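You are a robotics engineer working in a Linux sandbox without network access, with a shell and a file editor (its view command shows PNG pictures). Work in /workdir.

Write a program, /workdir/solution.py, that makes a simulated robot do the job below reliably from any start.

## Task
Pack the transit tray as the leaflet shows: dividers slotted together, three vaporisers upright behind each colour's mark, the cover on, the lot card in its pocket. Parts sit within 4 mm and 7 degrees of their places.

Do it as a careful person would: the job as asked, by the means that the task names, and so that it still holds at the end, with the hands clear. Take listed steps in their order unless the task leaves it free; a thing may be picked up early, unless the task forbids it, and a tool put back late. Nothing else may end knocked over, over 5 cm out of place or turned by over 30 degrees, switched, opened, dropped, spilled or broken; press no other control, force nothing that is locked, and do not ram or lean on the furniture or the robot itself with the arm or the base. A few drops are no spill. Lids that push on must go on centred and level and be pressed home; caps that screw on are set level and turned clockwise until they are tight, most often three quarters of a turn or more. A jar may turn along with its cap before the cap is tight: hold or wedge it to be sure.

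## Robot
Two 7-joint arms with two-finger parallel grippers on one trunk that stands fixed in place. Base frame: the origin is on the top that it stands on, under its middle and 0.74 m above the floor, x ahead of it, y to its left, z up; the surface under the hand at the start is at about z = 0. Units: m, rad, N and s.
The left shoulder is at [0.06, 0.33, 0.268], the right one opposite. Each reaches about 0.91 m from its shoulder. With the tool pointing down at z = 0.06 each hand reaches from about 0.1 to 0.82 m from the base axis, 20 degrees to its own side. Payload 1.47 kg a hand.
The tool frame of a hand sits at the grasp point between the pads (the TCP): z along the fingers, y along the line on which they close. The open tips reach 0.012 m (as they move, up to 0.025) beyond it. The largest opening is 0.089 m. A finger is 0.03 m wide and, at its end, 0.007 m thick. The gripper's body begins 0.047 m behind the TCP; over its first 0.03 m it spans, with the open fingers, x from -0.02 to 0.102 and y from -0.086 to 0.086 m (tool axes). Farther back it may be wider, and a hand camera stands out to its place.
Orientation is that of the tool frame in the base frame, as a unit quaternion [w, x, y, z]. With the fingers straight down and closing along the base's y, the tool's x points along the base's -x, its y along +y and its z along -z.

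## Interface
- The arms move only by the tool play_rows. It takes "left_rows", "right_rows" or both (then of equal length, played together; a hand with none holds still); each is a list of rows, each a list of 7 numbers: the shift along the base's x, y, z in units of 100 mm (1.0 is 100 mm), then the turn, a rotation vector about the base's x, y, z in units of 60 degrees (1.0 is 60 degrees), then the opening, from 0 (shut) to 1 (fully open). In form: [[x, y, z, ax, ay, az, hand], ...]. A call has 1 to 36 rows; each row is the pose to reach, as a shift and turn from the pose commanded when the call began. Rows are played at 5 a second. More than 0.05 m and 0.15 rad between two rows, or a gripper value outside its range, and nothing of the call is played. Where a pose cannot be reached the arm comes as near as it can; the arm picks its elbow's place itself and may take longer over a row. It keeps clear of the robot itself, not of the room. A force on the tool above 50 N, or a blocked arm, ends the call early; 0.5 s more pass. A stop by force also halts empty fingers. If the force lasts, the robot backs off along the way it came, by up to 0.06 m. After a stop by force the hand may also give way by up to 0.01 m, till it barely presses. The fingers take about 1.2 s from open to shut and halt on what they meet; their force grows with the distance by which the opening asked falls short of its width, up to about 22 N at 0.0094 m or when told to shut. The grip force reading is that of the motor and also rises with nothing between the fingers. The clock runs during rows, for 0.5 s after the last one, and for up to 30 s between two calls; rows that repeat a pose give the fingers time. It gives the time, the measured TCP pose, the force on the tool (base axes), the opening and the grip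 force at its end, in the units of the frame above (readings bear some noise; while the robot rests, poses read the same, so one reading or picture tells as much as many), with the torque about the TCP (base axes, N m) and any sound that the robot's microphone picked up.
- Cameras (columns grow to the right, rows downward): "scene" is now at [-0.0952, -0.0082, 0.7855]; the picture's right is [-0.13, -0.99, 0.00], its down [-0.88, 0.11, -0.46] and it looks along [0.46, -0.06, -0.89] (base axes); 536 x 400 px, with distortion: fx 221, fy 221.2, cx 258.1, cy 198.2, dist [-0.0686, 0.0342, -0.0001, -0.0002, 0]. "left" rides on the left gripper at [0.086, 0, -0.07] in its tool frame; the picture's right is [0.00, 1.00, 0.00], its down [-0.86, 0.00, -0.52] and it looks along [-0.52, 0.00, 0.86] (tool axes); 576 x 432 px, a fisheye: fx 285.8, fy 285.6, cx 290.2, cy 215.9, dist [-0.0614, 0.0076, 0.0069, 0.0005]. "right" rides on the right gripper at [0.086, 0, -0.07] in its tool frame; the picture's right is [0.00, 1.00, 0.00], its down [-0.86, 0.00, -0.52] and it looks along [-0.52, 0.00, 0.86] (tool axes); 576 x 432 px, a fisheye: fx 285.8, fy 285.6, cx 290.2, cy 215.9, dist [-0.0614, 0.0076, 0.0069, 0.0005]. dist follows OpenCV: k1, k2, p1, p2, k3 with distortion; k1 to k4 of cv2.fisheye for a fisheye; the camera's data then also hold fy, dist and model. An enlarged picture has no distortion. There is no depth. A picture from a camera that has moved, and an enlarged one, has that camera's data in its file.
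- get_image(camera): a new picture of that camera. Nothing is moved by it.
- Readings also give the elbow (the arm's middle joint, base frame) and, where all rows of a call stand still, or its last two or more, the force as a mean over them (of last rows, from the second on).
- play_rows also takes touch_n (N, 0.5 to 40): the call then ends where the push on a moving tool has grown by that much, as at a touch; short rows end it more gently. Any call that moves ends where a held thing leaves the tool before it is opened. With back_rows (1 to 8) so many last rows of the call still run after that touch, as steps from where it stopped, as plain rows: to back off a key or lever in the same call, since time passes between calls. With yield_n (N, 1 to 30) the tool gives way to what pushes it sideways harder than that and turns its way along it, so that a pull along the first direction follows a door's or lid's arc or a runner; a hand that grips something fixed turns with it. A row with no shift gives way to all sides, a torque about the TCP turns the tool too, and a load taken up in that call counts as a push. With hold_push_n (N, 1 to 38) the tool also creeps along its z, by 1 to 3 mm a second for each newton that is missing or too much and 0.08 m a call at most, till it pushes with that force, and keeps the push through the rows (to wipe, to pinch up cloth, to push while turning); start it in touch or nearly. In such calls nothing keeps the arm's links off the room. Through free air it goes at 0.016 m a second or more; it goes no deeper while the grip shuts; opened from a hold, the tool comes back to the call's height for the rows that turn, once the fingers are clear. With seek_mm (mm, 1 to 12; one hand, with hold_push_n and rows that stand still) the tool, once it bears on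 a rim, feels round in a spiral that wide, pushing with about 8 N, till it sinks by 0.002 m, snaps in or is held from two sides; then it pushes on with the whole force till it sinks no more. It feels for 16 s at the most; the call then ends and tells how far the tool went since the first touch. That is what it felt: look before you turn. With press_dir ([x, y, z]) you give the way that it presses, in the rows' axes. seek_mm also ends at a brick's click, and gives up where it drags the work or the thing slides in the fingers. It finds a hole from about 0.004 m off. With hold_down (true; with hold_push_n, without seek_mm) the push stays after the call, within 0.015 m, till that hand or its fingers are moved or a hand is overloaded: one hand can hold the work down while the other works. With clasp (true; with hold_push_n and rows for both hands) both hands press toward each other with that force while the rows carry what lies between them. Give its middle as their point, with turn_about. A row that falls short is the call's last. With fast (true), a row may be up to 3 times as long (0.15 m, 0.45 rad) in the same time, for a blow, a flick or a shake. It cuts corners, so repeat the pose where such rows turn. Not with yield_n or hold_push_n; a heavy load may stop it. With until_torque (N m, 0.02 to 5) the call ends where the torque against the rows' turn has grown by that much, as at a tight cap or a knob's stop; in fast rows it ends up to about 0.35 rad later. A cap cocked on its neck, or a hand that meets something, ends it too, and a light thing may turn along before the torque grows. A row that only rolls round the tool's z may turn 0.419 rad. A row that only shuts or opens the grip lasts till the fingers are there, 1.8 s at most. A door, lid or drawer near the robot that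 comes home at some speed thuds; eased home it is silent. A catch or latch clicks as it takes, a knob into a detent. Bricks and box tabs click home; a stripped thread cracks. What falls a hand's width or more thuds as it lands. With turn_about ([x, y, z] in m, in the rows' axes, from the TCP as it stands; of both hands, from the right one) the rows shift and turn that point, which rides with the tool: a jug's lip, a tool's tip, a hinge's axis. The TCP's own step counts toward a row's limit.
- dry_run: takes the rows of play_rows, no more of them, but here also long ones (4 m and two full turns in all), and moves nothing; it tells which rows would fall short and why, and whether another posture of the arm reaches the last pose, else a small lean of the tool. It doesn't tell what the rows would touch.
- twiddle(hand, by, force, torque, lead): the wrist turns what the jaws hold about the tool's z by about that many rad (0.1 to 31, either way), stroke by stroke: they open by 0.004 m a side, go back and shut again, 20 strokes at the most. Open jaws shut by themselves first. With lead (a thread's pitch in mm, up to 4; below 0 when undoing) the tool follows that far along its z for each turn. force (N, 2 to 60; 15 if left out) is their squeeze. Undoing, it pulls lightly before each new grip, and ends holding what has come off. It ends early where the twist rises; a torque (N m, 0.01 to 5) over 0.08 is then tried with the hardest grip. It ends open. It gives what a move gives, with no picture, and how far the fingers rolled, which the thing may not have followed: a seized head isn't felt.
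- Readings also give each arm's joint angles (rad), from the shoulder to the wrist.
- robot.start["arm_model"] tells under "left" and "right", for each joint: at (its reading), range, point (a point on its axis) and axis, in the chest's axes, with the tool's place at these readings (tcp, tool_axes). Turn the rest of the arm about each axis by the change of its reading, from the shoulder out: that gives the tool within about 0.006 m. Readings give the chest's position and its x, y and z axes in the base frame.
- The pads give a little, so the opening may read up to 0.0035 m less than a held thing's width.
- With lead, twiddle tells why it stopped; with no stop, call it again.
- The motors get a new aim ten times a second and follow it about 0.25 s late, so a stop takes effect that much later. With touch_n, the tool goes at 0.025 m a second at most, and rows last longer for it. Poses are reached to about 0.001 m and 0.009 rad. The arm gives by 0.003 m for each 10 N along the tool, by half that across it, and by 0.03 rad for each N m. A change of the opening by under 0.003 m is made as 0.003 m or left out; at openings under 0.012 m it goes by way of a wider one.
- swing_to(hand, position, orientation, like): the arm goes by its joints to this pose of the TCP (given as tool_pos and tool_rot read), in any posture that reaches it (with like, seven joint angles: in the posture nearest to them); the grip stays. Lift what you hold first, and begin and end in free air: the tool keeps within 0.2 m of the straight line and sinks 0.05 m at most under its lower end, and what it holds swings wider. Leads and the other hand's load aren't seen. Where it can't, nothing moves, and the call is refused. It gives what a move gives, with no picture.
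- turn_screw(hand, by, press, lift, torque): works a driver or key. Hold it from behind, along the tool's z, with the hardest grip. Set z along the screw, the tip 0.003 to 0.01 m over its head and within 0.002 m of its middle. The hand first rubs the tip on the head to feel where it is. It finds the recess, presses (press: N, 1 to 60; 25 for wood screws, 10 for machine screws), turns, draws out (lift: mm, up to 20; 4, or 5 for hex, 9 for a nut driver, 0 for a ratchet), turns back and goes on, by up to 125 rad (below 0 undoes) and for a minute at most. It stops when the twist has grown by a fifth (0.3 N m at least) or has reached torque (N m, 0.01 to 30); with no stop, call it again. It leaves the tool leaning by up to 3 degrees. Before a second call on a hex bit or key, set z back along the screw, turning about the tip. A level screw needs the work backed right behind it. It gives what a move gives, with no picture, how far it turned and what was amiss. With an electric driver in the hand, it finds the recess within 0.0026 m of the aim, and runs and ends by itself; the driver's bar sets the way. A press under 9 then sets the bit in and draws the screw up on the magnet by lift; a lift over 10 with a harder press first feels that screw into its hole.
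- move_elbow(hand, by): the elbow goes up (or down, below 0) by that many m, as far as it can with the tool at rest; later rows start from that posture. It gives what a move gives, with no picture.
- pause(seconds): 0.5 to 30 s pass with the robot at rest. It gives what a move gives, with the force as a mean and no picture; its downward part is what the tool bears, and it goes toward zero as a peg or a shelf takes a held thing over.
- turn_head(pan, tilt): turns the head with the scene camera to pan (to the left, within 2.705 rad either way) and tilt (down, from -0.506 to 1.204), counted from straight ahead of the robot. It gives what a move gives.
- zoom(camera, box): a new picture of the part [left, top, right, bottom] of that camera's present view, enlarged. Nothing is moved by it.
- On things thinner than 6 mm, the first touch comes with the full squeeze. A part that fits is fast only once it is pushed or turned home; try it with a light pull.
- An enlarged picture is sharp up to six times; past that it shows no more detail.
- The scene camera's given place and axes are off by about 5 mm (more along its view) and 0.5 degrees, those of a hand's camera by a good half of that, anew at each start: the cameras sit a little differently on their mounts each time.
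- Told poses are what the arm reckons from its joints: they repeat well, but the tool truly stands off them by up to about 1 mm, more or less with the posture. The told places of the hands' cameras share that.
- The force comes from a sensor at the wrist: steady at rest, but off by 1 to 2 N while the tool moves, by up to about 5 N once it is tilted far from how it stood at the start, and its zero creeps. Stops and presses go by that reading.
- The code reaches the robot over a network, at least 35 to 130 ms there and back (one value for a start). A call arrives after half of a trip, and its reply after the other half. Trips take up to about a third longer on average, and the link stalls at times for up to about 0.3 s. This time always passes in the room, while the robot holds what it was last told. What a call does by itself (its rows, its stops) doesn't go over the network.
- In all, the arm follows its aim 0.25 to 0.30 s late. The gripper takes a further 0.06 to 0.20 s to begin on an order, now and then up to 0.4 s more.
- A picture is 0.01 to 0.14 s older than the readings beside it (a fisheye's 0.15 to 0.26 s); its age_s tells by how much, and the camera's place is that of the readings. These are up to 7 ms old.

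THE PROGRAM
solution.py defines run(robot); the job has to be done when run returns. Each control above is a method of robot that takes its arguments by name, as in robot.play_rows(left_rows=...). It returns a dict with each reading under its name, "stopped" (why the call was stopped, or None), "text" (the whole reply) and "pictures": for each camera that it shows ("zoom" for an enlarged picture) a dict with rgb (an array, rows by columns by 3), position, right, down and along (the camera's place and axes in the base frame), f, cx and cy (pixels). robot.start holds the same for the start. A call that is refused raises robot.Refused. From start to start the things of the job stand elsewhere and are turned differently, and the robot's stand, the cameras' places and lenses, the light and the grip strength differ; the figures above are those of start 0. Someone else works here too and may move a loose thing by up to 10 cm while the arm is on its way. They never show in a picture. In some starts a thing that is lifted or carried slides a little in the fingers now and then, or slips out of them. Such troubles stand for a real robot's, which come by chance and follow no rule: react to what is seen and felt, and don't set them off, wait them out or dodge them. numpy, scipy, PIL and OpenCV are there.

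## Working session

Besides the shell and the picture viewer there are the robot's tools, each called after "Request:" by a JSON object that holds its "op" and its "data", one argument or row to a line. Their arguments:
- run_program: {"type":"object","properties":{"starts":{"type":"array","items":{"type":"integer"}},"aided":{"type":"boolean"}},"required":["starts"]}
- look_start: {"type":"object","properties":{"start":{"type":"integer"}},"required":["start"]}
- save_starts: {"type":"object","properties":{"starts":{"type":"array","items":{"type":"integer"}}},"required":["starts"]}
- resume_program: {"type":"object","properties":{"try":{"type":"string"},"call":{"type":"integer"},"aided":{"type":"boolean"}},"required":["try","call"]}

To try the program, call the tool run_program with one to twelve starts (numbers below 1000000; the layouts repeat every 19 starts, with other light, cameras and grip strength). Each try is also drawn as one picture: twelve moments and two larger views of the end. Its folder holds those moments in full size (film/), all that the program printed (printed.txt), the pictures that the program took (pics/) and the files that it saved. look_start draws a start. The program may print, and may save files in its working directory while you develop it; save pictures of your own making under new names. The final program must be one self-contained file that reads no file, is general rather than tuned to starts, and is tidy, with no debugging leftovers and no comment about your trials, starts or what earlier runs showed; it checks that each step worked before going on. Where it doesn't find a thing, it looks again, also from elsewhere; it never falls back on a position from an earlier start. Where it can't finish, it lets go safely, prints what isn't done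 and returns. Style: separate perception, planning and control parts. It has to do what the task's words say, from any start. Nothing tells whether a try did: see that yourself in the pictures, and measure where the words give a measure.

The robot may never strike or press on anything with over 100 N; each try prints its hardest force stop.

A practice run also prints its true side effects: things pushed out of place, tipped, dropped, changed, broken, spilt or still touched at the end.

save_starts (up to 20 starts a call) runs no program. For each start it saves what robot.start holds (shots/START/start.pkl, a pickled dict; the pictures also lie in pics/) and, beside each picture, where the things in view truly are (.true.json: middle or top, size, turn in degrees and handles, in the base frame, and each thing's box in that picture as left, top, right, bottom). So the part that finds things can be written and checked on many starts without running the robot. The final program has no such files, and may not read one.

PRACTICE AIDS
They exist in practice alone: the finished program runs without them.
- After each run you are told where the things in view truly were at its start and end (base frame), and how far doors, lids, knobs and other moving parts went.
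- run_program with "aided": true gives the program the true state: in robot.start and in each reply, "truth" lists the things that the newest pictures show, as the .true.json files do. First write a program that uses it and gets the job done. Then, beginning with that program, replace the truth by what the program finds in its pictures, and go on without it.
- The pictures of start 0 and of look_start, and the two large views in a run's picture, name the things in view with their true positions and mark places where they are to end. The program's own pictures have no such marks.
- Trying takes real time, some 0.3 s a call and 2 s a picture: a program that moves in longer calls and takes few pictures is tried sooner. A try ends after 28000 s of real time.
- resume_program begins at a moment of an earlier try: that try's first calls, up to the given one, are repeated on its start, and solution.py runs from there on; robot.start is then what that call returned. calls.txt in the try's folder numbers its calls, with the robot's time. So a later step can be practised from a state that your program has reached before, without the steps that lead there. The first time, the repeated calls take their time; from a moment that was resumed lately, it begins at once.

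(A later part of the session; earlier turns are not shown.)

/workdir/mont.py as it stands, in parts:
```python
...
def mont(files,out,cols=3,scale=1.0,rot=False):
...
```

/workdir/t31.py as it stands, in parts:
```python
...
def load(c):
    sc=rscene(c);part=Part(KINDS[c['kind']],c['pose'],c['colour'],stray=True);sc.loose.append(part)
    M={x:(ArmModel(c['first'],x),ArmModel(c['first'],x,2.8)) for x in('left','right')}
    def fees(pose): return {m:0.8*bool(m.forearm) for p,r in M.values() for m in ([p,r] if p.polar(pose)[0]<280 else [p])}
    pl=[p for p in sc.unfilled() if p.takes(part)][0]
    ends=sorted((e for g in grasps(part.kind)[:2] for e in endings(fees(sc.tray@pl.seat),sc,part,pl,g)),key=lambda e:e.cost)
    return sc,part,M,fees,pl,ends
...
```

Request:
{"op": "run_program", "data": {
  "starts": [200,201,202,203,204,205,206,207,208,209,210,211]
}}

```text
start 200: the program ran to its end; ended at 1119 s after 639 calls; force stops 0; side effects: none; picture: runs/038_start200/film.png
truly, at the start (base frame, m): transit tray middle [0.275, -0.069, 0.019], turned -79.0 degrees; long divider middle [0.382, -0.07, 0.027], turned -90.0 degrees; long divider middle [0.406, -0.07, 0.027], turned -90.0 degrees; short divider middle [0.43, -0.07, 0.027], turned -90.0 degrees; short divider middle [0.454, -0.07, 0.027], turned -90.0 degrees; short divider middle [0.478, -0.07, 0.027], turned -90.0 degrees; lot card middle [0.502, -0.07, 0.03], turned -90.0 degrees; pink vaporiser middle [0.421, 0.257, 0.055], turned -87.0 degrees; pink vaporiser middle [0.355, 0.168, 0.055], turned -103.0 degrees; pink vaporiser middle [0.144, 0.1, 0.055], turned 170.0 degrees; orange vaporiser middle [0.434, 0.197, 0.055], turned -56.0 degrees; orange vaporiser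 middle [0.214, 0.08, 0.055], turned -94.0 degrees; orange vaporiser middle [0.213, 0.164, 0.055], turned -76.0 degrees; white vaporiser middle [0.267, 0.176, 0.055], turned -79.0 degrees; white vaporiser middle [0.444, 0.022, 0.055], turned -106.0 degrees; white vaporiser middle [0.407, 0.083, 0.055], turned -77.0 degrees
truly, at the end (base frame, m): transit tray middle [0.276, -0.069, 0.019], turned -80.0 degrees; long divider middle [0.289, -0.061, 0.027], turned -80.0 degrees; long divider middle [0.261, -0.065, 0.027], turned -80.0 degrees; short divider middle [0.275, -0.063, 0.027], turned 9.0 degrees; short divider middle [0.268, -0.021, 0.027], turned 10.0 degrees; short divider middle [0.282, -0.104, 0.027], turned -170.0 degrees; lot card middle [0.292, -0.164, 0.03], turned 10.0 degrees; pink vaporiser middle [0.293, 0.005, 0.059], turned -81.0 degrees; pink vaporiser middle [0.264, 0.0, 0.059], turned -81.0 degrees; pink vaporiser middle [0.237, -0.005, 0.059], turned 99.0 degrees; orange vaporiser middle [0.3, -0.038, 0.059], turned -80.0 degrees; orange vaporiser middle [0.272, -0.042, 0.059], turned -81.0 degrees; orange vaporiser middle [0.244, -0.046, 0.059], turned -80.0 degrees; white vaporiser middle [0.28, -0.084, 0.059], turned -80.0 degrees; white vaporiser middle [0.251, -0.088, 0.059], turned -80.0 degrees; white vaporiser middle [0.307, -0.079, 0.059], turned -80.0 degrees
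cover: the fingers missed it

start 201: the program ran to its end; ended at 1030 s after 570 calls; force stops 0; side effects: none; picture: runs/038_start201/film.png
truly, at the start (base frame, m): transit tray middle [0.282, -0.105, 0.019], turned -97.0 degrees; long divider middle [0.382, -0.07, 0.027], turned -90.0 degrees; long divider middle [0.406, -0.07, 0.027], turned -90.0 degrees; short divider middle [0.43, -0.07, 0.027], turned -90.0 degrees; short divider middle [0.454, -0.07, 0.027], turned -90.0 degrees; short divider middle [0.478, -0.07, 0.027], turned -90.0 degrees; lot card middle [0.502, -0.07, 0.03], turned -90.0 degrees; pink vaporiser middle [0.463, 0.257, 0.055], turned -125.0 degrees; pink vaporiser middle [0.365, 0.176, 0.055], turned -98.0 degrees; pink vaporiser middle [0.193, 0.261, 0.055], turned -111.0 degrees; orange vaporiser middle [0.476, 0.166, 0.055], turned -72.0 degrees; orange vaporiser middle [0.172, 0.027, 0.055], turned -55.0 degrees; orange vaporiser middle [0.239, 0.158, 0.055], turned -90.0 degrees; white vaporiser middle [0.197, 0.126, 0.055], turned -82.0 degrees; white vaporiser middle [0.375, 0.079, 0.055], turned -71.0 degrees; white vaporiser middle [0.314, 0.178, 0.055], turned -68.0 degrees
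truly, at the end (base frame, m): transit tray middle [0.28, -0.106, 0.019], turned -97.0 degrees; long divider middle [0.295, -0.101, 0.027], turned -97.0 degrees; long divider middle [0.267, -0.097, 0.027], turned -97.0 degrees; short divider middle [0.281, -0.099, 0.027], turned 173.0 degrees; short divider middle [0.286, -0.057, 0.027], turned 172.0 degrees; short divider middle [0.275, -0.141, 0.027], turned 172.0 degrees; lot card middle [0.267, -0.2, 0.03], turned -7.0 degrees; pink vaporiser middle [0.289, -0.036, 0.059], turned -97.0 degrees; pink vaporiser middle [0.317, -0.04, 0.059], turned -97.0 degrees; pink vaporiser middle [0.261, -0.032, 0.059], turned -97.0 degrees; orange vaporiser middle [0.312, -0.081, 0.059], turned -97.0 degrees; orange vaporiser middle [0.284, -0.078, 0.059], turned -98.0 degrees; orange vaporiser middle [0.255, -0.075, 0.059], turned -97.0 degrees; white vaporiser middle [0.249, -0.117, 0.059], turned -97.0 degrees; white vaporiser middle [0.278, -0.121, 0.059], turned -97.0 degrees; white vaporiser middle [0.307, -0.124, 0.059], turned -97.0 degrees

start 202: the program ran to its end; ended at 1539 s after 889 calls; force stops 0; side effects: none; picture: runs/038_start202/film.png
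truly, at the start (base frame, m): transit tray middle [0.284, -0.024, 0.019], turned -97.0 degrees; long divider middle [0.382, -0.02, 0.027], turned -90.0 degrees; long divider middle [0.406, -0.02, 0.027], turned -90.0 degrees; short divider middle [0.43, -0.02, 0.027], turned -90.0 degrees; short divider middle [0.454, -0.02, 0.027], turned -90.0 degrees; short divider middle [0.478, -0.02, 0.027], turned -90.0 degrees; lot card middle [0.502, -0.02, 0.03], turned -90.0 degrees; pink vaporiser middle [0.434, 0.32, 0.055], turned -115.0 degrees; pink vaporiser middle [0.348, 0.222, 0.055], turned -86.0 degrees; pink vaporiser middle [0.184, 0.166, 0.055], turned -72.0 degrees; orange vaporiser middle [0.465, 0.088, 0.055], turned -100.0 degrees; orange vaporiser middle [0.18, 0.096, 0.055], turned -111.0 degrees; orange vaporiser middle [0.233, 0.169, 0.055], turned -92.0 degrees; white vaporiser middle [0.221, 0.236, 0.055], turned -86.0 degrees; white vaporiser middle [0.36, 0.162, 0.055], turned -68.0 degrees; white vaporiser middle [0.46, 0.163, 0.055], turned -78.0 degrees
truly, at the end (base frame, m): transit tray middle [0.283, -0.026, 0.019], turned -97.0 degrees; long divider middle [0.298, -0.021, 0.027], turned -97.0 degrees; long divider middle [0.27, -0.017, 0.027], turned -97.0 degrees; short divider middle [0.279, -0.061, 0.027], turned 173.0 degrees; lot card middle [0.271, -0.12, 0.03], turned -7.0 degrees; pink vaporiser middle [0.319, 0.042, 0.059], turned -97.0 degrees; pink vaporiser middle [0.291, 0.044, 0.059], turned -96.0 degrees; pink vaporiser middle [0.263, 0.048, 0.059], turned -96.0 degrees; orange vaporiser middle [0.314, -0.001, 0.059], turned -96.0 degrees; orange vaporiser middle [0.286, 0.002, 0.059], turned -96.0 degrees; orange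 vaporiser middle [0.258, 0.006, 0.059], turned -97.0 degrees; white vaporiser middle [0.252, -0.036, 0.059], turned -96.0 degrees; white vaporiser middle [0.281, -0.04, 0.059], turned -96.0 degrees; white vaporiser middle [0.309, -0.044, 0.059], turned -96.0 degrees; teal vaporiser middle [0.248, -0.078, 0.059], turned -97.0 degrees; teal vaporiser middle [0.276, -0.083, 0.059], turned -96.0 degrees
short divider: the right arm was held up: stopped in row 4 (right hand): the held thing left the tool; the commanded pose is now the measured one
white vaporiser: the left arm was held up: stopped in row 5 (left hand): the held thing left the tool; the commanded pose is now the measured one
teal vaporiser: the left arm was held up: stopped in row 5 (left hand): the held thing left the tool; the commanded pose is now the measured one
lot card: the left arm was held up: stopped in row 10 (left hand): the held thing left the tool; the commanded pose is now the measured one
lot card: the fingers missed it

start 203: the program ran to its end; ended at 1135 s after 605 calls; force stops 0; side effects: none; picture: runs/038_start203/film.png
truly, at the start (base frame, m): transit tray middle [0.238, -0.25, 0.019], turned -87.0 degrees; long divider middle [0.372, -0.277, 0.027], turned -79.0 degrees; long divider middle [0.396, -0.272, 0.027], turned -79.0 degrees; short divider middle [0.419, -0.268, 0.027], turned -79.0 degrees; short divider middle [0.443, -0.263, 0.027], turned -79.0 degrees; short divider middle [0.467, -0.259, 0.027], turned -79.0 degrees; lot card middle [0.49, -0.254, 0.03], turned -79.0 degrees; pink vaporiser middle [0.512, 0.02, 0.055], turned -124.0 degrees; pink vaporiser middle [0.358, -0.025, 0.055], turned -80.0 degrees; pink vaporiser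 middle [0.253, 0.028, 0.055], turned -108.0 degrees; orange vaporiser middle [0.459, -0.027, 0.055], turned -104.0 degrees; orange vaporiser middle [0.227, -0.108, 0.055], turned -94.0 degrees; orange vaporiser middle [0.144, -0.049, 0.055], turned -107.0 degrees; white vaporiser middle [0.312, -0.019, 0.055], turned -91.0 degrees; white vaporiser middle [0.354, -0.143, 0.055], turned -59.0 degrees; white vaporiser middle [0.43, -0.141, 0.055], turned -80.0 degrees
truly, at the end (base frame, m): transit tray middle [0.241, -0.251, 0.019], turned -87.0 degrees; long divider middle [0.255, -0.243, 0.027], turned -87.0 degrees; long divider middle [0.227, -0.244, 0.027], turned -87.0 degrees; short divider middle [0.241, -0.244, 0.027], turned 3.0 degrees; short divider middle [0.239, -0.201, 0.027], turned 3.0 degrees; short divider middle [0.243, -0.286, 0.027], turned 3.0 degrees; lot card middle [0.246, -0.347, 0.03], turned 3.0 degrees; pink vaporiser middle [0.266, -0.178, 0.059], turned -87.0 degrees; pink vaporiser middle [0.209, -0.18, 0.059], turned -87.0 degrees; pink vaporiser middle [0.238, -0.18, 0.059], turned -87.0 degrees; orange vaporiser middle [0.269, -0.221, 0.059], turned -87.0 degrees; orange vaporiser middle [0.24, -0.222, 0.059], turned -87.0 degrees; orange vaporiser middle [0.212, -0.223, 0.059], turned -87.0 degrees; white vaporiser middle [0.214, -0.266, 0.059], turned -87.0 degrees; white vaporiser middle [0.27, -0.264, 0.059], turned -87.0 degrees; white vaporiser middle [0.242, -0.265, 0.059], turned -87.0 degrees
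orange vaporiser: the right arm was held up: stopped in row 6 (right hand): the held thing left the tool; the commanded pose is now the measured one

start 204: the program ran to its end; ended at 1412 s after 800 calls; force stops 0; side effects: none; picture: runs/038_start204/film.png
truly, at the start (base frame, m): transit tray middle [0.242, -0.287, 0.019], turned -66.0 degrees; long divider middle [0.372, -0.29, 0.027], turned -90.0 degrees; long divider middle [0.396, -0.29, 0.027], turned -90.0 degrees; short divider middle [0.42, -0.29, 0.027], turned -90.0 degrees; short divider middle [0.444, -0.29, 0.027], turned -90.0 degrees; short divider middle [0.468, -0.29, 0.027], turned -90.0 degrees; lot card middle [0.492, -0.29, 0.03], turned -90.0 degrees; pink vaporiser middle [0.506, 0.007, 0.055], turned -111.0 degrees; pink vaporiser middle [0.378, -0.042, 0.055], turned -78.0 degrees; pink vaporiser middle [0.192, -0.046, 0.055], turned -130.0 degrees; orange vaporiser middle [0.471, -0.11, 0.055], turned -67.0 degrees; orange vaporiser middle [0.197, -0.116, 0.055], turned -116.0 degrees; orange vaporiser middle [0.253, -0.087, 0.055], turned -119.0 degrees; white vaporiser middle [0.308, -0.046, 0.055], turned -74.0 degrees; white vaporiser middle [0.451, -0.191, 0.055], turned -111.0 degrees; white vaporiser middle [0.409, -0.1, 0.055], turned -84.0 degrees
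truly, at the end (base frame, m): transit tray middle [0.244, -0.287, 0.019], turned -67.0 degrees; long divider middle [0.254, -0.275, 0.027], turned -67.0 degrees; long divider middle [0.227, -0.286, 0.027], turned -67.0 degrees; short divider middle [0.241, -0.281, 0.027], turned 23.0 degrees; short divider middle [0.224, -0.241, 0.027], turned 23.0 degrees; short divider middle [0.257, -0.32, 0.027], turned -157.0 degrees; lot card middle [0.282, -0.375, 0.03], turned 23.0 degrees; pink vaporiser middle [0.19, -0.232, 0.059], turned 113.0 degrees; pink vaporiser middle [0.215, -0.221, 0.059], turned -67.0 degrees; pink vaporiser middle [0.242, -0.21, 0.059], turned 113.0 degrees; orange vaporiser middle [0.26, -0.25, 0.059], turned -67.0 degrees; orange vaporiser middle [0.206, -0.271, 0.059], turned -67.0 degrees; orange vaporiser middle [0.232, -0.261, 0.059], turned -67.0 degrees; white vaporiser middle [0.277, -0.289, 0.059], turned -67.0 degrees; white vaporiser middle [0.223, -0.311, 0.059], turned -67.0 degrees; white vaporiser middle [0.248, -0.3, 0.059], turned -67.0 degrees
short divider: the right arm was held up: stopped in row 6 (right hand): the held thing left the tool; the commanded pose is now the measured one
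white vaporiser: the right arm was held up: stopped in row 3 (right hand): the held thing left the tool; the commanded pose is now the measured one
white vaporiser: the right arm was held up: stopped in row 7 (right hand): the held thing left the tool; the commanded pose is now the measured one
lot card: the right arm was held up: stopped in row 10 (right hand): the held thing left the tool; the commanded pose is now the measured one

start 205: the program ran to its end; ended at 1031 s after 555 calls; force stops 0; side effects: none; picture: runs/038_start205/film.png
truly, at the start (base frame, m): transit tray middle [0.243, -0.296, 0.019], turned -106.0 degrees; long divider middle [0.369, -0.246, 0.027], turned -75.0 degrees; long divider middle [0.393, -0.24, 0.027], turned -75.0 degrees; short divider middle [0.416, -0.234, 0.027], turned -75.0 degrees; short divider middle [0.439, -0.227, 0.027], turned -75.0 degrees; short divider middle [0.462, -0.221, 0.027], turned -75.0 degrees; lot card middle [0.485, -0.215, 0.03], turned -75.0 degrees; pink vaporiser middle [0.452, 0.043, 0.055], turned -131.0 degrees; pink vaporiser middle [0.376, -0.036, 0.055], turned -84.0 degrees; pink vaporiser middle [0.138, 0.024, 0.055], turned -127.0 degrees; orange vaporiser middle [0.479, -0.084, 0.055], turned -66.0 degrees; orange vaporiser middle [0.216, -0.117, 0.055], turned -77.0 degrees; orange vaporiser middle [0.226, -0.026, 0.055], turned -88.0 degrees; white vaporiser middle [0.281, -0.042, 0.055], turned -100.0 degrees; white vaporiser middle [0.362, -0.11, 0.055], turned -69.0 degrees; white vaporiser middle [0.414, -0.115, 0.055], turned -83.0 degrees
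truly, at the end (base frame, m): transit tray middle [0.246, -0.297, 0.019], turned -106.0 degrees; long divider middle [0.261, -0.294, 0.027], turned -106.0 degrees; long divider middle [0.234, -0.286, 0.027], turned -106.0 degrees; short divider middle [0.247, -0.29, 0.027], turned -16.0 degrees; short divider middle [0.259, -0.249, 0.027], turned -16.0 degrees; short divider middle [0.236, -0.331, 0.027], turned -16.0 degrees; lot card middle [0.22, -0.388, 0.03], turned -16.0 degrees; pink vaporiser middle [0.291, -0.237, 0.059], turned -106.0 degrees; pink vaporiser middle [0.265, -0.229, 0.059], turned -106.0 degrees; pink vaporiser middle [0.237, -0.22, 0.059], turned -107.0 degrees; orange vaporiser middle [0.28, -0.277, 0.059], turned -106.0 degrees; orange vaporiser middle [0.253, -0.269, 0.059], turned -106.0 degrees; orange vaporiser middle [0.225, -0.262, 0.059], turned -106.0 degrees; white vaporiser middle [0.214, -0.303, 0.059], turned -106.0 degrees; white vaporiser middle [0.241, -0.311, 0.059], turned -106.0 degrees; white vaporiser middle [0.269, -0.318, 0.059], turned -106.0 degrees

start 206: the program ran to its end; ended at 1022 s after 561 calls; force stops 0; side effects: none; picture: runs/038_start206/film.png
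truly, at the start (base frame, m): transit tray middle [0.261, 0.047, 0.019], turned -88.0 degrees; long divider middle [0.359, -0.013, 0.027], turned -95.0 degrees; long divider middle [0.383, -0.015, 0.027], turned -95.0 degrees; short divider middle [0.407, -0.017, 0.027], turned -95.0 degrees; short divider middle [0.431, -0.02, 0.027], turned -95.0 degrees; short divider middle [0.455, -0.022, 0.027], turned -95.0 degrees; lot card middle [0.479, -0.024, 0.03], turned -95.0 degrees; pink vaporiser middle [0.349, 0.394, 0.055], turned -128.0 degrees; pink vaporiser middle [0.349, 0.254, 0.055], turned -86.0 degrees; pink vaporiser middle [0.237, 0.356, 0.055], turned -92.0 degrees; orange vaporiser middle [0.418, 0.321, 0.055], turned -90.0 degrees; orange vaporiser middle [0.167, 0.131, 0.055], turned -85.0 degrees; orange vaporiser middle [0.222, 0.276, 0.055], turned -121.0 degrees; white vaporiser middle [0.276, 0.273, 0.055], turned -75.0 degrees; white vaporiser middle [0.465, 0.091, 0.055], turned -73.0 degrees; white vaporiser middle [0.437, 0.198, 0.055], turned -122.0 degrees
truly, at the end (base frame, m): transit tray middle [0.258, 0.045, 0.019], turned -88.0 degrees; long divider middle [0.272, 0.053, 0.027], turned -88.0 degrees; long divider middle [0.244, 0.051, 0.027], turned -88.0 degrees; short divider middle [0.258, 0.052, 0.027], turned -178.0 degrees; short divider middle [0.256, 0.095, 0.027], turned -178.0 degrees; short divider middle [0.259, 0.009, 0.027], turned -178.0 degrees; lot card middle [0.261, -0.051, 0.03], turned 2.0 degrees; pink vaporiser middle [0.284, 0.117, 0.059], turned -88.0 degrees; pink vaporiser middle [0.255, 0.116, 0.059], turned -88.0 degrees; pink vaporiser middle [0.228, 0.114, 0.059], turned -88.0 degrees; orange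 vaporiser middle [0.256, 0.073, 0.059], turned -88.0 degrees; orange vaporiser middle [0.286, 0.074, 0.059], turned -88.0 degrees; orange vaporiser middle [0.229, 0.072, 0.059], turned 92.0 degrees; white vaporiser middle [0.23, 0.029, 0.059], turned -88.0 degrees; white vaporiser middle [0.258, 0.03, 0.059], turned -88.0 degrees; white vaporiser middle [0.288, 0.031, 0.059], turned -88.0 degrees

start 207: the program ran to its end; ended at 1016 s after 548 calls; force stops 0; side effects: none; picture: runs/038_start207/film.png
truly, at the start (base frame, m): transit tray middle [0.279, -0.306, 0.019], turned -98.0 degrees; long divider middle [0.382, -0.27, 0.027], turned -90.0 degrees; long divider middle [0.406, -0.27, 0.027], turned -90.0 degrees; short divider middle [0.43, -0.27, 0.027], turned -90.0 degrees; short divider middle [0.454, -0.27, 0.027], turned -90.0 degrees; short divider middle [0.478, -0.27, 0.027], turned -90.0 degrees; lot card middle [0.502, -0.27, 0.03], turned -90.0 degrees; pink vaporiser middle [0.497, -0.059, 0.055], turned -106.0 degrees; pink vaporiser middle [0.353, -0.047, 0.055], turned -77.0 degrees; pink vaporiser middle [0.124, 0.045, 0.055], turned -100.0 degrees; orange vaporiser middle [0.411, -0.025, 0.055], turned -119.0 degrees; orange vaporiser middle [0.104, -0.232, 0.055], turned -73.0 degrees; orange vaporiser middle [0.241, -0.072, 0.055], turned 175.0 degrees; white vaporiser middle [0.246, -0.151, 0.055], turned -52.0 degrees; white vaporiser middle [0.463, -0.171, 0.055], turned -87.0 degrees; white vaporiser middle [0.351, -0.11, 0.055], turned -105.0 degrees
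truly, at the end (base frame, m): transit tray middle [0.279, -0.307, 0.019], turned -98.0 degrees; long divider middle [0.295, -0.302, 0.027], turned -98.0 degrees; long divider middle [0.266, -0.298, 0.027], turned -98.0 degrees; short divider middle [0.281, -0.301, 0.027], turned -8.0 degrees; short divider middle [0.287, -0.258, 0.027], turned -8.0 degrees; short divider middle [0.275, -0.342, 0.027], turned 172.0 degrees; lot card middle [0.267, -0.403, 0.03], turned -8.0 degrees; pink vaporiser middle [0.318, -0.241, 0.059], turned -98.0 degrees; pink vaporiser middle [0.291, -0.238, 0.059], turned -98.0 degrees; pink vaporiser middle [0.261, -0.234, 0.059], turned -98.0 degrees; orange vaporiser middle [0.283, -0.279, 0.059], turned -98.0 degrees; orange vaporiser middle [0.256, -0.275, 0.059], turned -98.0 degrees; orange vaporiser middle [0.311, -0.283, 0.059], turned 82.0 degrees; white vaporiser middle [0.278, -0.322, 0.059], turned -98.0 degrees; white vaporiser middle [0.306, -0.326, 0.059], turned -98.0 degrees; white vaporiser middle [0.25, -0.317, 0.059], turned -98.0 degrees

start 208: the program ran to its end; ended at 973 s after 560 calls; force stops 0; side effects: none; picture: runs/038_start208/film.png
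truly, at the start (base frame, m): transit tray middle [0.283, -0.096, 0.019], turned -87.0 degrees; long divider middle [0.379, -0.071, 0.027], turned -97.0 degrees; long divider middle [0.403, -0.074, 0.027], turned -97.0 degrees; short divider middle [0.427, -0.076, 0.027], turned -97.0 degrees; short divider middle [0.45, -0.079, 0.027], turned -97.0 degrees; short divider middle [0.474, -0.082, 0.027], turned -97.0 degrees; lot card middle [0.498, -0.085, 0.03], turned -97.0 degrees; pink vaporiser middle [0.439, 0.226, 0.055], turned -100.0 degrees; pink vaporiser middle [0.368, 0.155, 0.055], turned -94.0 degrees; pink vaporiser middle [0.091, 0.138, 0.055], turned -53.0 degrees; orange vaporiser middle [0.492, 0.122, 0.055], turned -91.0 degrees; orange vaporiser middle [0.219, 0.084, 0.055], turned -111.0 degrees; orange vaporiser middle [0.22, 0.149, 0.055], turned -90.0 degrees; white vaporiser middle [0.257, 0.202, 0.055], turned -90.0 degrees; white vaporiser middle [0.374, 0.056, 0.055], turned -87.0 degrees; white vaporiser middle [0.454, 0.014, 0.055], turned -102.0 degrees
truly, at the end (base frame, m): transit tray middle [0.283, -0.1, 0.019], turned -87.0 degrees; long divider middle [0.297, -0.092, 0.027], turned -87.0 degrees; long divider middle [0.268, -0.094, 0.027], turned -87.0 degrees; short divider middle [0.283, -0.093, 0.027], turned 3.0 degrees; short divider middle [0.28, -0.05, 0.027], turned 3.0 degrees; short divider middle [0.285, -0.135, 0.027], turned -177.0 degrees; lot card middle [0.289, -0.197, 0.03], turned 3.0 degrees; pink vaporiser middle [0.308, -0.028, 0.059], turned -87.0 degrees; pink vaporiser middle [0.279, -0.028, 0.059], turned -87.0 degrees; pink vaporiser middle [0.251, -0.03, 0.059], turned -87.0 degrees; orange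 vaporiser middle [0.31, -0.07, 0.059], turned -86.0 degrees; orange vaporiser middle [0.282, -0.071, 0.059], turned -87.0 degrees; orange vaporiser middle [0.253, -0.073, 0.059], turned -87.0 degrees; white vaporiser middle [0.256, -0.116, 0.059], turned -87.0 degrees; white vaporiser middle [0.284, -0.115, 0.059], turned -87.0 degrees; white vaporiser middle [0.312, -0.112, 0.059], turned -87.0 degrees

start 209: the program ran to its end; ended at 1159 s after 674 calls; force stops 0; side effects: none; picture: runs/038_start209/film.png
truly, at the start (base frame, m): transit tray middle [0.286, -0.069, 0.019], turned -87.0 degrees; long divider middle [0.379, -0.057, 0.027], turned -91.0 degrees; long divider middle [0.403, -0.057, 0.027], turned -91.0 degrees; short divider middle [0.427, -0.057, 0.027], turned -91.0 degrees; short divider middle [0.451, -0.057, 0.027], turned -91.0 degrees; short divider middle [0.475, -0.058, 0.027], turned -91.0 degrees; lot card middle [0.499, -0.058, 0.03], turned -91.0 degrees; pink vaporiser middle [0.5, 0.184, 0.055], turned -63.0 degrees; pink vaporiser middle [0.354, 0.175, 0.055], turned -67.0 degrees; pink vaporiser middle [0.12, 0.176, 0.055], turned -114.0 degrees; orange vaporiser middle [0.431, 0.159, 0.055], turned -120.0 degrees; orange vaporiser middle [0.13, 0.044, 0.055], turned -59.0 degrees; orange vaporiser middle [0.127, 0.111, 0.055], turned 14.0 degrees; white vaporiser middle [0.217, 0.146, 0.055], turned -90.0 degrees; white vaporiser middle [0.492, 0.028, 0.055], turned -108.0 degrees; white vaporiser middle [0.473, 0.094, 0.055], turned -88.0 degrees
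truly, at the end (base frame, m): transit tray middle [0.289, -0.07, 0.019], turned -87.0 degrees; long divider middle [0.303, -0.062, 0.027], turned -87.0 degrees; long divider middle [0.275, -0.064, 0.027], turned -87.0 degrees; short divider middle [0.289, -0.063, 0.027], turned 3.0 degrees; short divider middle [0.287, -0.021, 0.027], turned 2.0 degrees; short divider middle [0.291, -0.105, 0.027], turned 3.0 degrees; lot card middle [0.295, -0.167, 0.03], turned 3.0 degrees; pink vaporiser middle [0.314, 0.003, 0.059], turned -87.0 degrees; pink vaporiser middle [0.286, 0.001, 0.059], turned -87.0 degrees; pink vaporiser middle [0.258, -0.001, 0.059], turned -87.0 degrees; orange vaporiser middle [0.289, -0.042, 0.059], turned -87.0 degrees; orange vaporiser middle [0.317, -0.04, 0.059], turned -87.0 degrees; orange vaporiser middle [0.26, -0.042, 0.059], turned 93.0 degrees; white vaporiser middle [0.29, -0.084, 0.059], turned -87.0 degrees; white vaporiser middle [0.263, -0.086, 0.059], turned -87.0 degrees; white vaporiser middle [0.319, -0.083, 0.059], turned -87.0 degrees
short divider: it does not go in

start 210: the program ran to its end; ended at 2854 s after 1565 calls; force stops 0; side effects: none; picture: runs/038_start210/film.png
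truly, at the start (base frame, m): transit tray middle [0.227, -0.054, 0.019], turned -101.0 degrees; long divider middle [0.332, -0.07, 0.027], turned -90.0 degrees; long divider middle [0.356, -0.07, 0.027], turned -90.0 degrees; short divider middle [0.38, -0.07, 0.027], turned -90.0 degrees; short divider middle [0.404, -0.07, 0.027], turned -90.0 degrees; short divider middle [0.428, -0.07, 0.027], turned -90.0 degrees; lot card middle [0.452, -0.07, 0.03], turned -90.0 degrees; pink vaporiser middle [0.403, 0.273, 0.055], turned -90.0 degrees; pink vaporiser middle [0.309, 0.175, 0.055], turned -96.0 degrees; pink vaporiser middle [0.083, 0.121, 0.055], turned -129.0 degrees; orange vaporiser middle [0.433, 0.101, 0.055], turned -61.0 degrees; orange vaporiser middle [0.202, 0.099, 0.055], turned -71.0 degrees; orange vaporiser middle [0.14, 0.168, 0.055], turned -87.0 degrees; white vaporiser middle [0.232, 0.18, 0.055], turned -94.0 degrees; white vaporiser middle [0.392, 0.027, 0.055], turned -77.0 degrees; white vaporiser middle [0.303, 0.117, 0.055], turned -96.0 degrees
truly, at the end (base frame, m): transit tray middle [0.23, -0.06, 0.019], turned -102.0 degrees; long divider middle [0.246, -0.056, 0.027], turned -102.0 degrees; long divider middle [0.218, -0.05, 0.027], turned 78.0 degrees; short divider middle [0.232, -0.053, 0.027], turned -12.0 degrees; short divider middle [0.24, -0.011, 0.027], turned -12.0 degrees; short divider middle [0.224, -0.094, 0.027], turned -12.0 degrees; lot card middle [0.211, -0.154, 0.03], turned -12.0 degrees; pink vaporiser middle [0.273, 0.003, 0.059], turned -102.0 degrees; pink vaporiser middle [0.245, 0.011, 0.059], turned -102.0 degrees; pink vaporiser middle [0.216, 0.016, 0.059], turned -102.0 degrees; orange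 vaporiser middle [0.237, -0.033, 0.059], turned -102.0 degrees; orange vaporiser middle [0.265, -0.037, 0.059], turned 78.0 degrees; orange vaporiser middle [0.209, -0.026, 0.059], turned -102.0 degrees; white vaporiser middle [0.201, -0.069, 0.059], turned -102.0 degrees; white vaporiser middle [0.228, -0.074, 0.059], turned -102.0 degrees; white vaporiser middle [0.256, -0.079, 0.059], turned -102.0 degrees
long divider: the right arm was held up: stopped in row 5 (right hand): the held thing left the tool; the commanded pose is now the measured one
long divider: there is no room round it
long divider: there is no room round it
long divider: there is no room round it
long divider: there is no room round it
long divider: there is no room round it
long divider: the left arm was held up: stopped in row 7 (left hand): the held thing left the tool; the commanded pose is now the measured one
orange vaporiser: the left arm was held up: stopped in row 7 (left hand): the held thing left the tool; the commanded pose is now the measured one
teal vaporiser: the left arm was held up: stopped in row 6 (left hand): the held thing left the tool; the commanded pose is now the measured one

start 211: the program ran to its end; ended at 1128 s after 627 calls; force stops 0; side effects: none; picture: runs/038_start211/film.png
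truly, at the start (base frame, m): transit tray middle [0.243, -0.058, 0.019], turned -78.0 degrees; long divider middle [0.37, -0.095, 0.027], turned -109.0 degrees; long divider middle [0.393, -0.102, 0.027], turned -109.0 degrees; short divider middle [0.416, -0.11, 0.027], turned -109.0 degrees; short divider middle [0.439, -0.118, 0.027], turned -109.0 degrees; short divider middle [0.461, -0.126, 0.027], turned -109.0 degrees; lot card middle [0.484, -0.133, 0.03], turned -109.0 degrees; pink vaporiser middle [0.502, 0.172, 0.055], turned -84.0 degrees; pink vaporiser middle [0.354, 0.162, 0.055], turned -52.0 degrees; pink vaporiser middle [0.192, 0.151, 0.055], turned 12.0 degrees; orange vaporiser middle [0.481, 0.11, 0.055], turned -71.0 degrees; orange vaporiser middle [0.13, 0.062, 0.055], turned -111.0 degrees; orange vaporiser middle [0.133, 0.169, 0.055], turned -101.0 degrees; white vaporiser middle [0.255, 0.17, 0.055], turned -100.0 degrees; white vaporiser middle [0.472, -0.008, 0.055], turned -53.0 degrees; white vaporiser middle [0.298, 0.168, 0.055], turned -87.0 degrees
truly, at the end (base frame, m): transit tray middle [0.245, -0.06, 0.019], turned -78.0 degrees; long divider middle [0.257, -0.05, 0.027], turned -78.0 degrees; long divider middle [0.23, -0.056, 0.027], turned -78.0 degrees; short divider middle [0.243, -0.053, 0.027], turned -168.0 degrees; short divider middle [0.235, -0.012, 0.027], turned 12.0 degrees; short divider middle [0.253, -0.095, 0.027], turned 12.0 degrees; lot card middle [0.265, -0.154, 0.03], turned 12.0 degrees; pink vaporiser middle [0.258, 0.014, 0.059], turned -78.0 degrees; pink vaporiser middle [0.23, 0.01, 0.059], turned -78.0 degrees; pink vaporiser middle [0.203, 0.002, 0.059], turned -78.0 degrees;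 orange vaporiser middle [0.266, -0.028, 0.059], turned -78.0 degrees; orange vaporiser middle [0.239, -0.034, 0.059], turned -78.0 degrees; orange vaporiser middle [0.212, -0.04, 0.059], turned -78.0 degrees; white vaporiser middle [0.22, -0.081, 0.059], turned -78.0 degrees; white vaporiser middle [0.248, -0.075, 0.059], turned -78.0 degrees; white vaporiser middle [0.276, -0.069, 0.059], turned -78.0 degrees
cover: the fingers missed it
```

```bash
cd /workdir && ls runs/038_start210 runs/038_start210/film && python3 -c "
from PIL import Image
im=Image.open('runs/038_start210/film.png');print(im.size)" && cat mont.py
```

```text
runs/038_start210:
calls.txt
film
film.png
pics
printed.txt
solution.py

runs/038_start210/film:
00_0s.png
01_62s.png
02_152s.png
03_255s.png
04_402s.png
05_617s.png
06_957s.png
07_1190s.png
08_1469s.png
09_1808s.png
10_2472s.png
11_2854s.png
(1280, 1000)
import sys,cv2,numpy as np
def mont(files,out,cols=3,scale=1.0,rot=False):
    ims=[cv2.imread(f) if isinstance(f,str) else f for f in files]
    if rot: ims=[i[::-1,::-1].copy() for i in ims]
    h=max(i.shape[0] for i in ims);w=max(i.shape[1] for i in ims)
    rows=(len(ims)+cols-1)//cols
    M=np.zeros((rows*h,cols*w,3),np.uint8)
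    for k,i in enumerate(ims):
        y,x=k//cols*h,k%cols*w
        M[y:y+i.shape[0],x:x+i.shape[1]]=i
        if isinstance(files[k],str): cv2.putText(M,files[k].split('/')[-1][:-4],(x+3,y+14),0,0.5,(0,255,255),1)
    if scale!=1: M=cv2.resize(M,None,fx=scale,fy=scale,interpolation=cv2.INTER_AREA if scale<1 else cv2.INTER_CUBIC)
    cv2.imwrite(out,M)
if __name__=='__main__':
    mont(sys.argv[4:],sys.argv[1],int(sys.argv[2]),abs(float(sys.argv[3])),float(sys.argv[3])<0)
```

View /workdir/runs/038_start210/film.png

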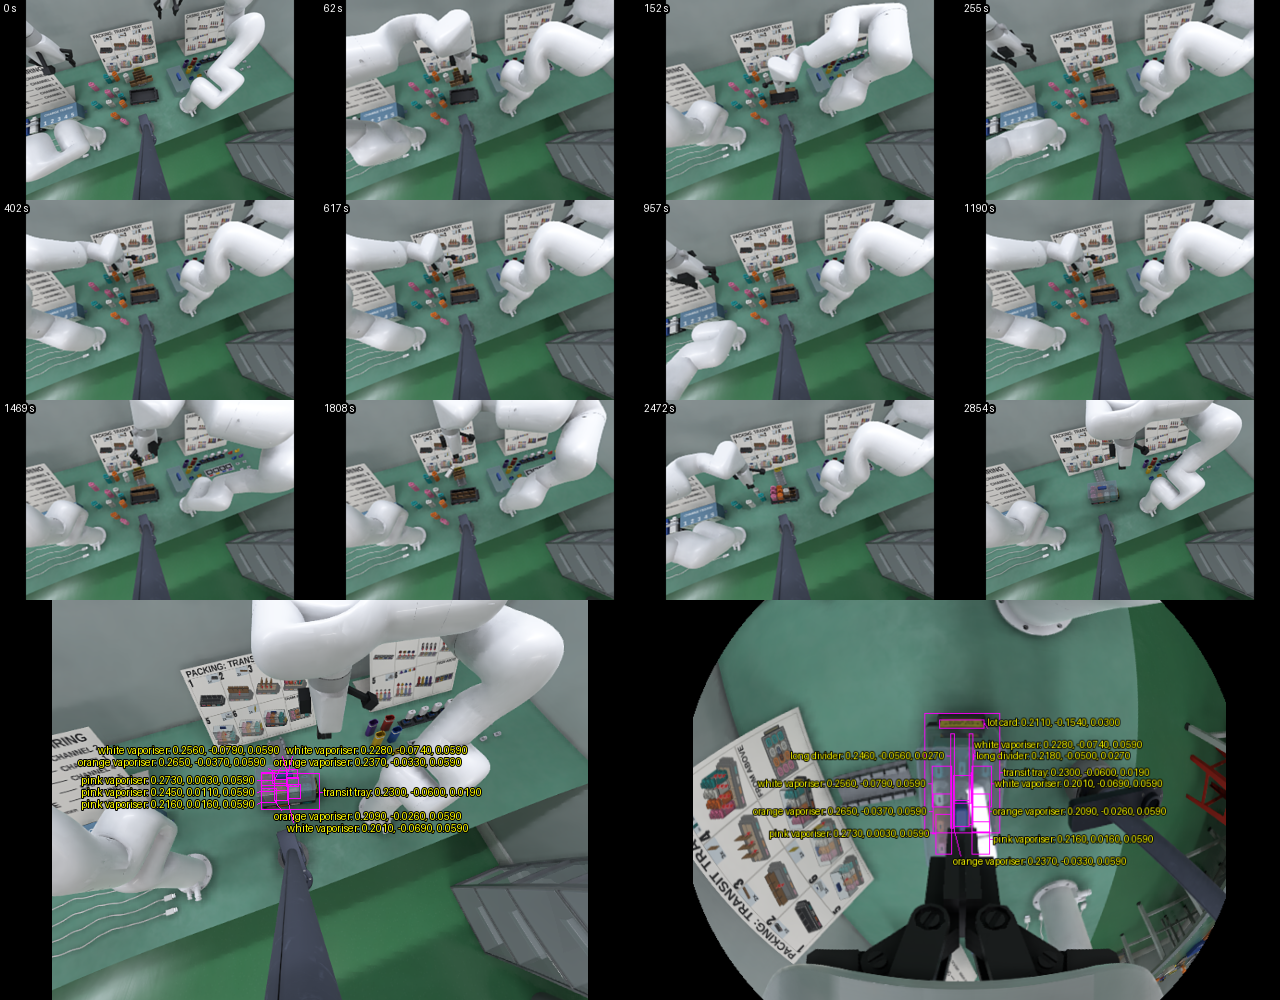

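```bash
cd /workdir && ls runs/038_start201/pics | tail -12 && cat > t51.py <<'E'
import sys,glob,cv2,numpy as np
from mont import mont
b=sys.argv[1];ims=[]
for r in sorted(glob.glob(f'runs/{b}_*')):
    f=sorted(glob.glob(r+'/pics/*.png')+glob.glob(r+'/pics/*.jpg'),key=lambda p:int(p.split('/')[-1].split('_')[0]))
    im=cv2.resize(cv2.imread(f[-int(sys.argv[2])]),(400,400),interpolation=cv2.INTER_AREA);cv2.putText(im,r[-3:],(3,18),0,0.6,(0,255,255),2);ims.append(im)
mont(ims,sys.argv[3],4)
E
python3 t51.py 038 2 v/m1.jpg
```

```text
559_zoom.json
559_zoom.png
566_zoom.json
566_zoom.png
576_zoom.json
576_zoom.png
595_zoom.json
595_zoom.png
602_zoom.json
602_zoom.png
623_zoom.json
623_zoom.png
```

View /workdir/v/m1.jpg

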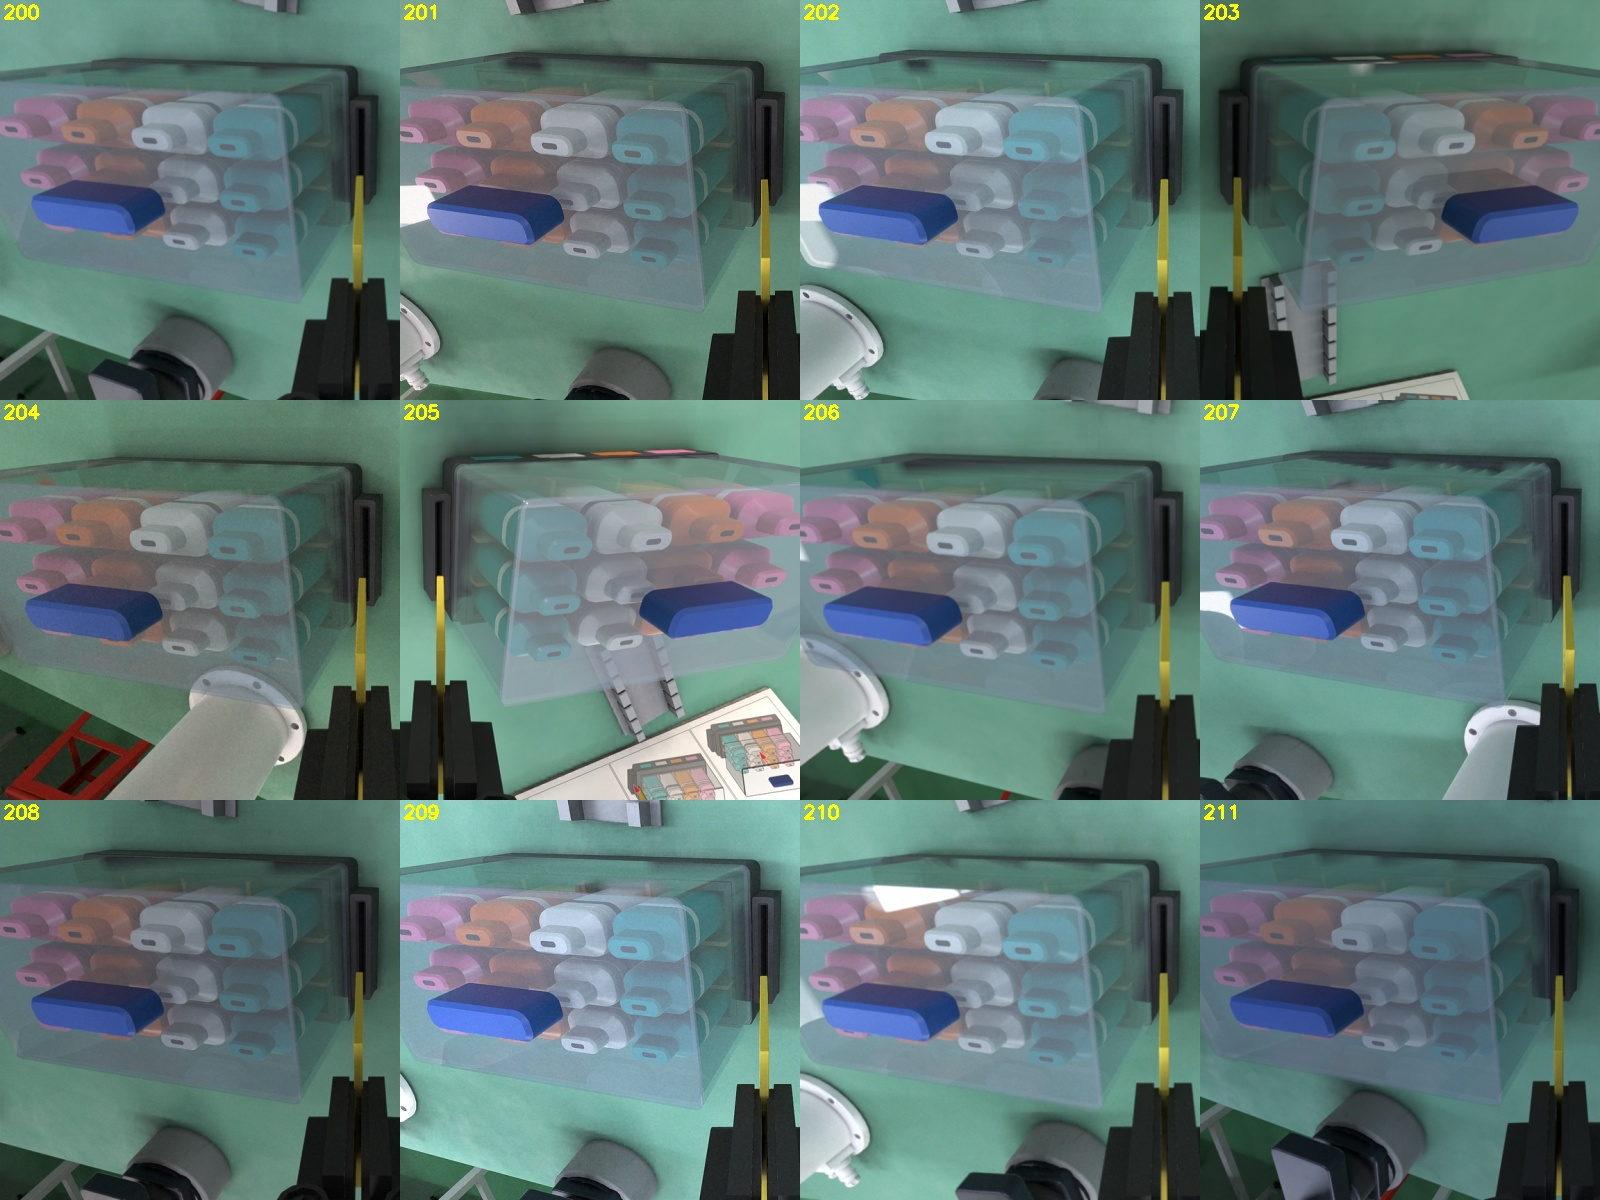

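```bash
cd /workdir && cp solution.py v/solution_038.py && cp -r src v/src_038 && head -5 runs/038_start200/calls.txt && awk '{print $1,$2,$3,$4,$5,$6,$7,$8,$9,$10,$11,$12}' runs/038_start200/calls.txt | sed -n 505,575p | cut -c1-150; ls runs/038_start200/pics | grep png | tail -22 | tr '\n' ' '; echo; ls runs/038_start211/pics | grep png | tail -22 | tr '\n' ' '
```

```text
1 1.0 s play_rows
2 2.7 s play_rows
3 6.0 s swing_to
4 7.0 s play_rows
5 10.5 s swing_to
505 878.9 s pause        
506 879.0 s zoom        
507 880.3 s play_rows        
508 889.5 s play_rows        
509 891.1 s play_rows        
510 892.4 s play_rows        
511 893.5 s pause        
512 893.6 s zoom        
513 896.1 s play_rows        
514 899.4 s swing_to        
515 902.3 s swing_to        
516 902.4 s dry_run        
517 903.8 s play_rows        
518 903.9 s dry_run        
519 905.3 s play_rows        
520 906.4 s pause        
521 906.5 s zoom        
522 908.1 s play_rows        
523 911.0 s play_rows        
524 912.6 s play_rows        
525 914.3 s play_rows        
526 915.5 s play_rows        
527 917.8 s play_rows        
528 919.6 s play_rows        
529 921.5 s swing_to        
530 922.6 s pause        
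531 922.7 s get_image        
532 924.0 s swing_to        
533 925.1 s pause        
534 925.3 s get_image        
535 927.4 s swing_to        
536 928.5 s pause        
537 928.5 s get_image        
538 930.7 s swing_to        
539 931.8 s pause        
540 931.9 s get_image        
541 935.2 s swing_to        
542 938.0 s play_rows        
543 940.8 s swing_to        
544 941.9 s pause        
545 942.0 s get_image        
546 943.4 s swing_to        
547 944.4 s pause        
548 944.5 s get_image        
549 946.2 s swing_to        
550 947.3 s pause        
551 947.4 s get_image        
552 949.5 s swing_to        
553 950.6 s pause        
554 950.7 s get_image        
555 959.1 s swing_to        
556 962.0 s swing_to        
557 962.1 s dry_run        
558 963.5 s play_rows        
559 963.6 s dry_run        
560 965.5 s play_rows        
561 966.6 s pause        
562 966.6 s zoom        
563 968.3 s play_rows        
564 971.2 s play_rows        
565 973.0 s play_rows        
566 975.0 s play_rows        
567 982.1 s play_rows        
568 983.2 s pause        
569 983.3 s zoom        
570 984.4 s play_rows        
571 991.9 s play_rows        
572 993.1 s play_rows        
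573 994.4 s play_rows        
574 995.8 s play_rows        
575 996.9 s play_rows        
549_zoom.png 557_zoom.png 563_zoom.png 572_zoom.png 583_right.png 586_right.png 589_right.png 592_right.png 597_left.png 600_left.png 603_left.png 606_left.png 614_zoom.png 622_zoom.png 632_zoom.png 640_zoom.png 648_zoom.png 654_zoom.png 660_zoom.png 666_zoom.png 673_zoom.png 693_zoom.png 
536_zoom.png 545_zoom.png 551_zoom.png 557_zoom.png 567_zoom.png 577_right.png 580_right.png 583_right.png 586_right.png 591_left.png 594_left.png 597_left.png 601_left.png 609_zoom.png 616_zoom.png 627_zoom.png 636_zoom.png 643_zoom.png 649_zoom.png 656_zoom.png 662_zoom.png 682_zoom.png 
```

```bash
cd /workdir && P=runs/038_start200/pics Q=runs/038_start211/pics; python3 mont.py v/m1.jpg 4 0.7 $P/572_zoom.png $P/583_right.png $P/614_zoom.png $P/622_zoom.png $Q/567_zoom.png $Q/577_right.png $Q/609_zoom.png $Q/616_zoom.png; for f in $P/572_zoom $P/614_zoom $Q/567_zoom $Q/609_zoom; do python3 -c "import json;d=json.load(open('$f.json'));print(d['position'])"; done
```

```text
[0.4112, -0.3462, 0.2965]
[0.3419, -0.3781, 0.2973]
[0.4488, -0.2942, 0.2977]
[0.3789, -0.2802, 0.2969]
```

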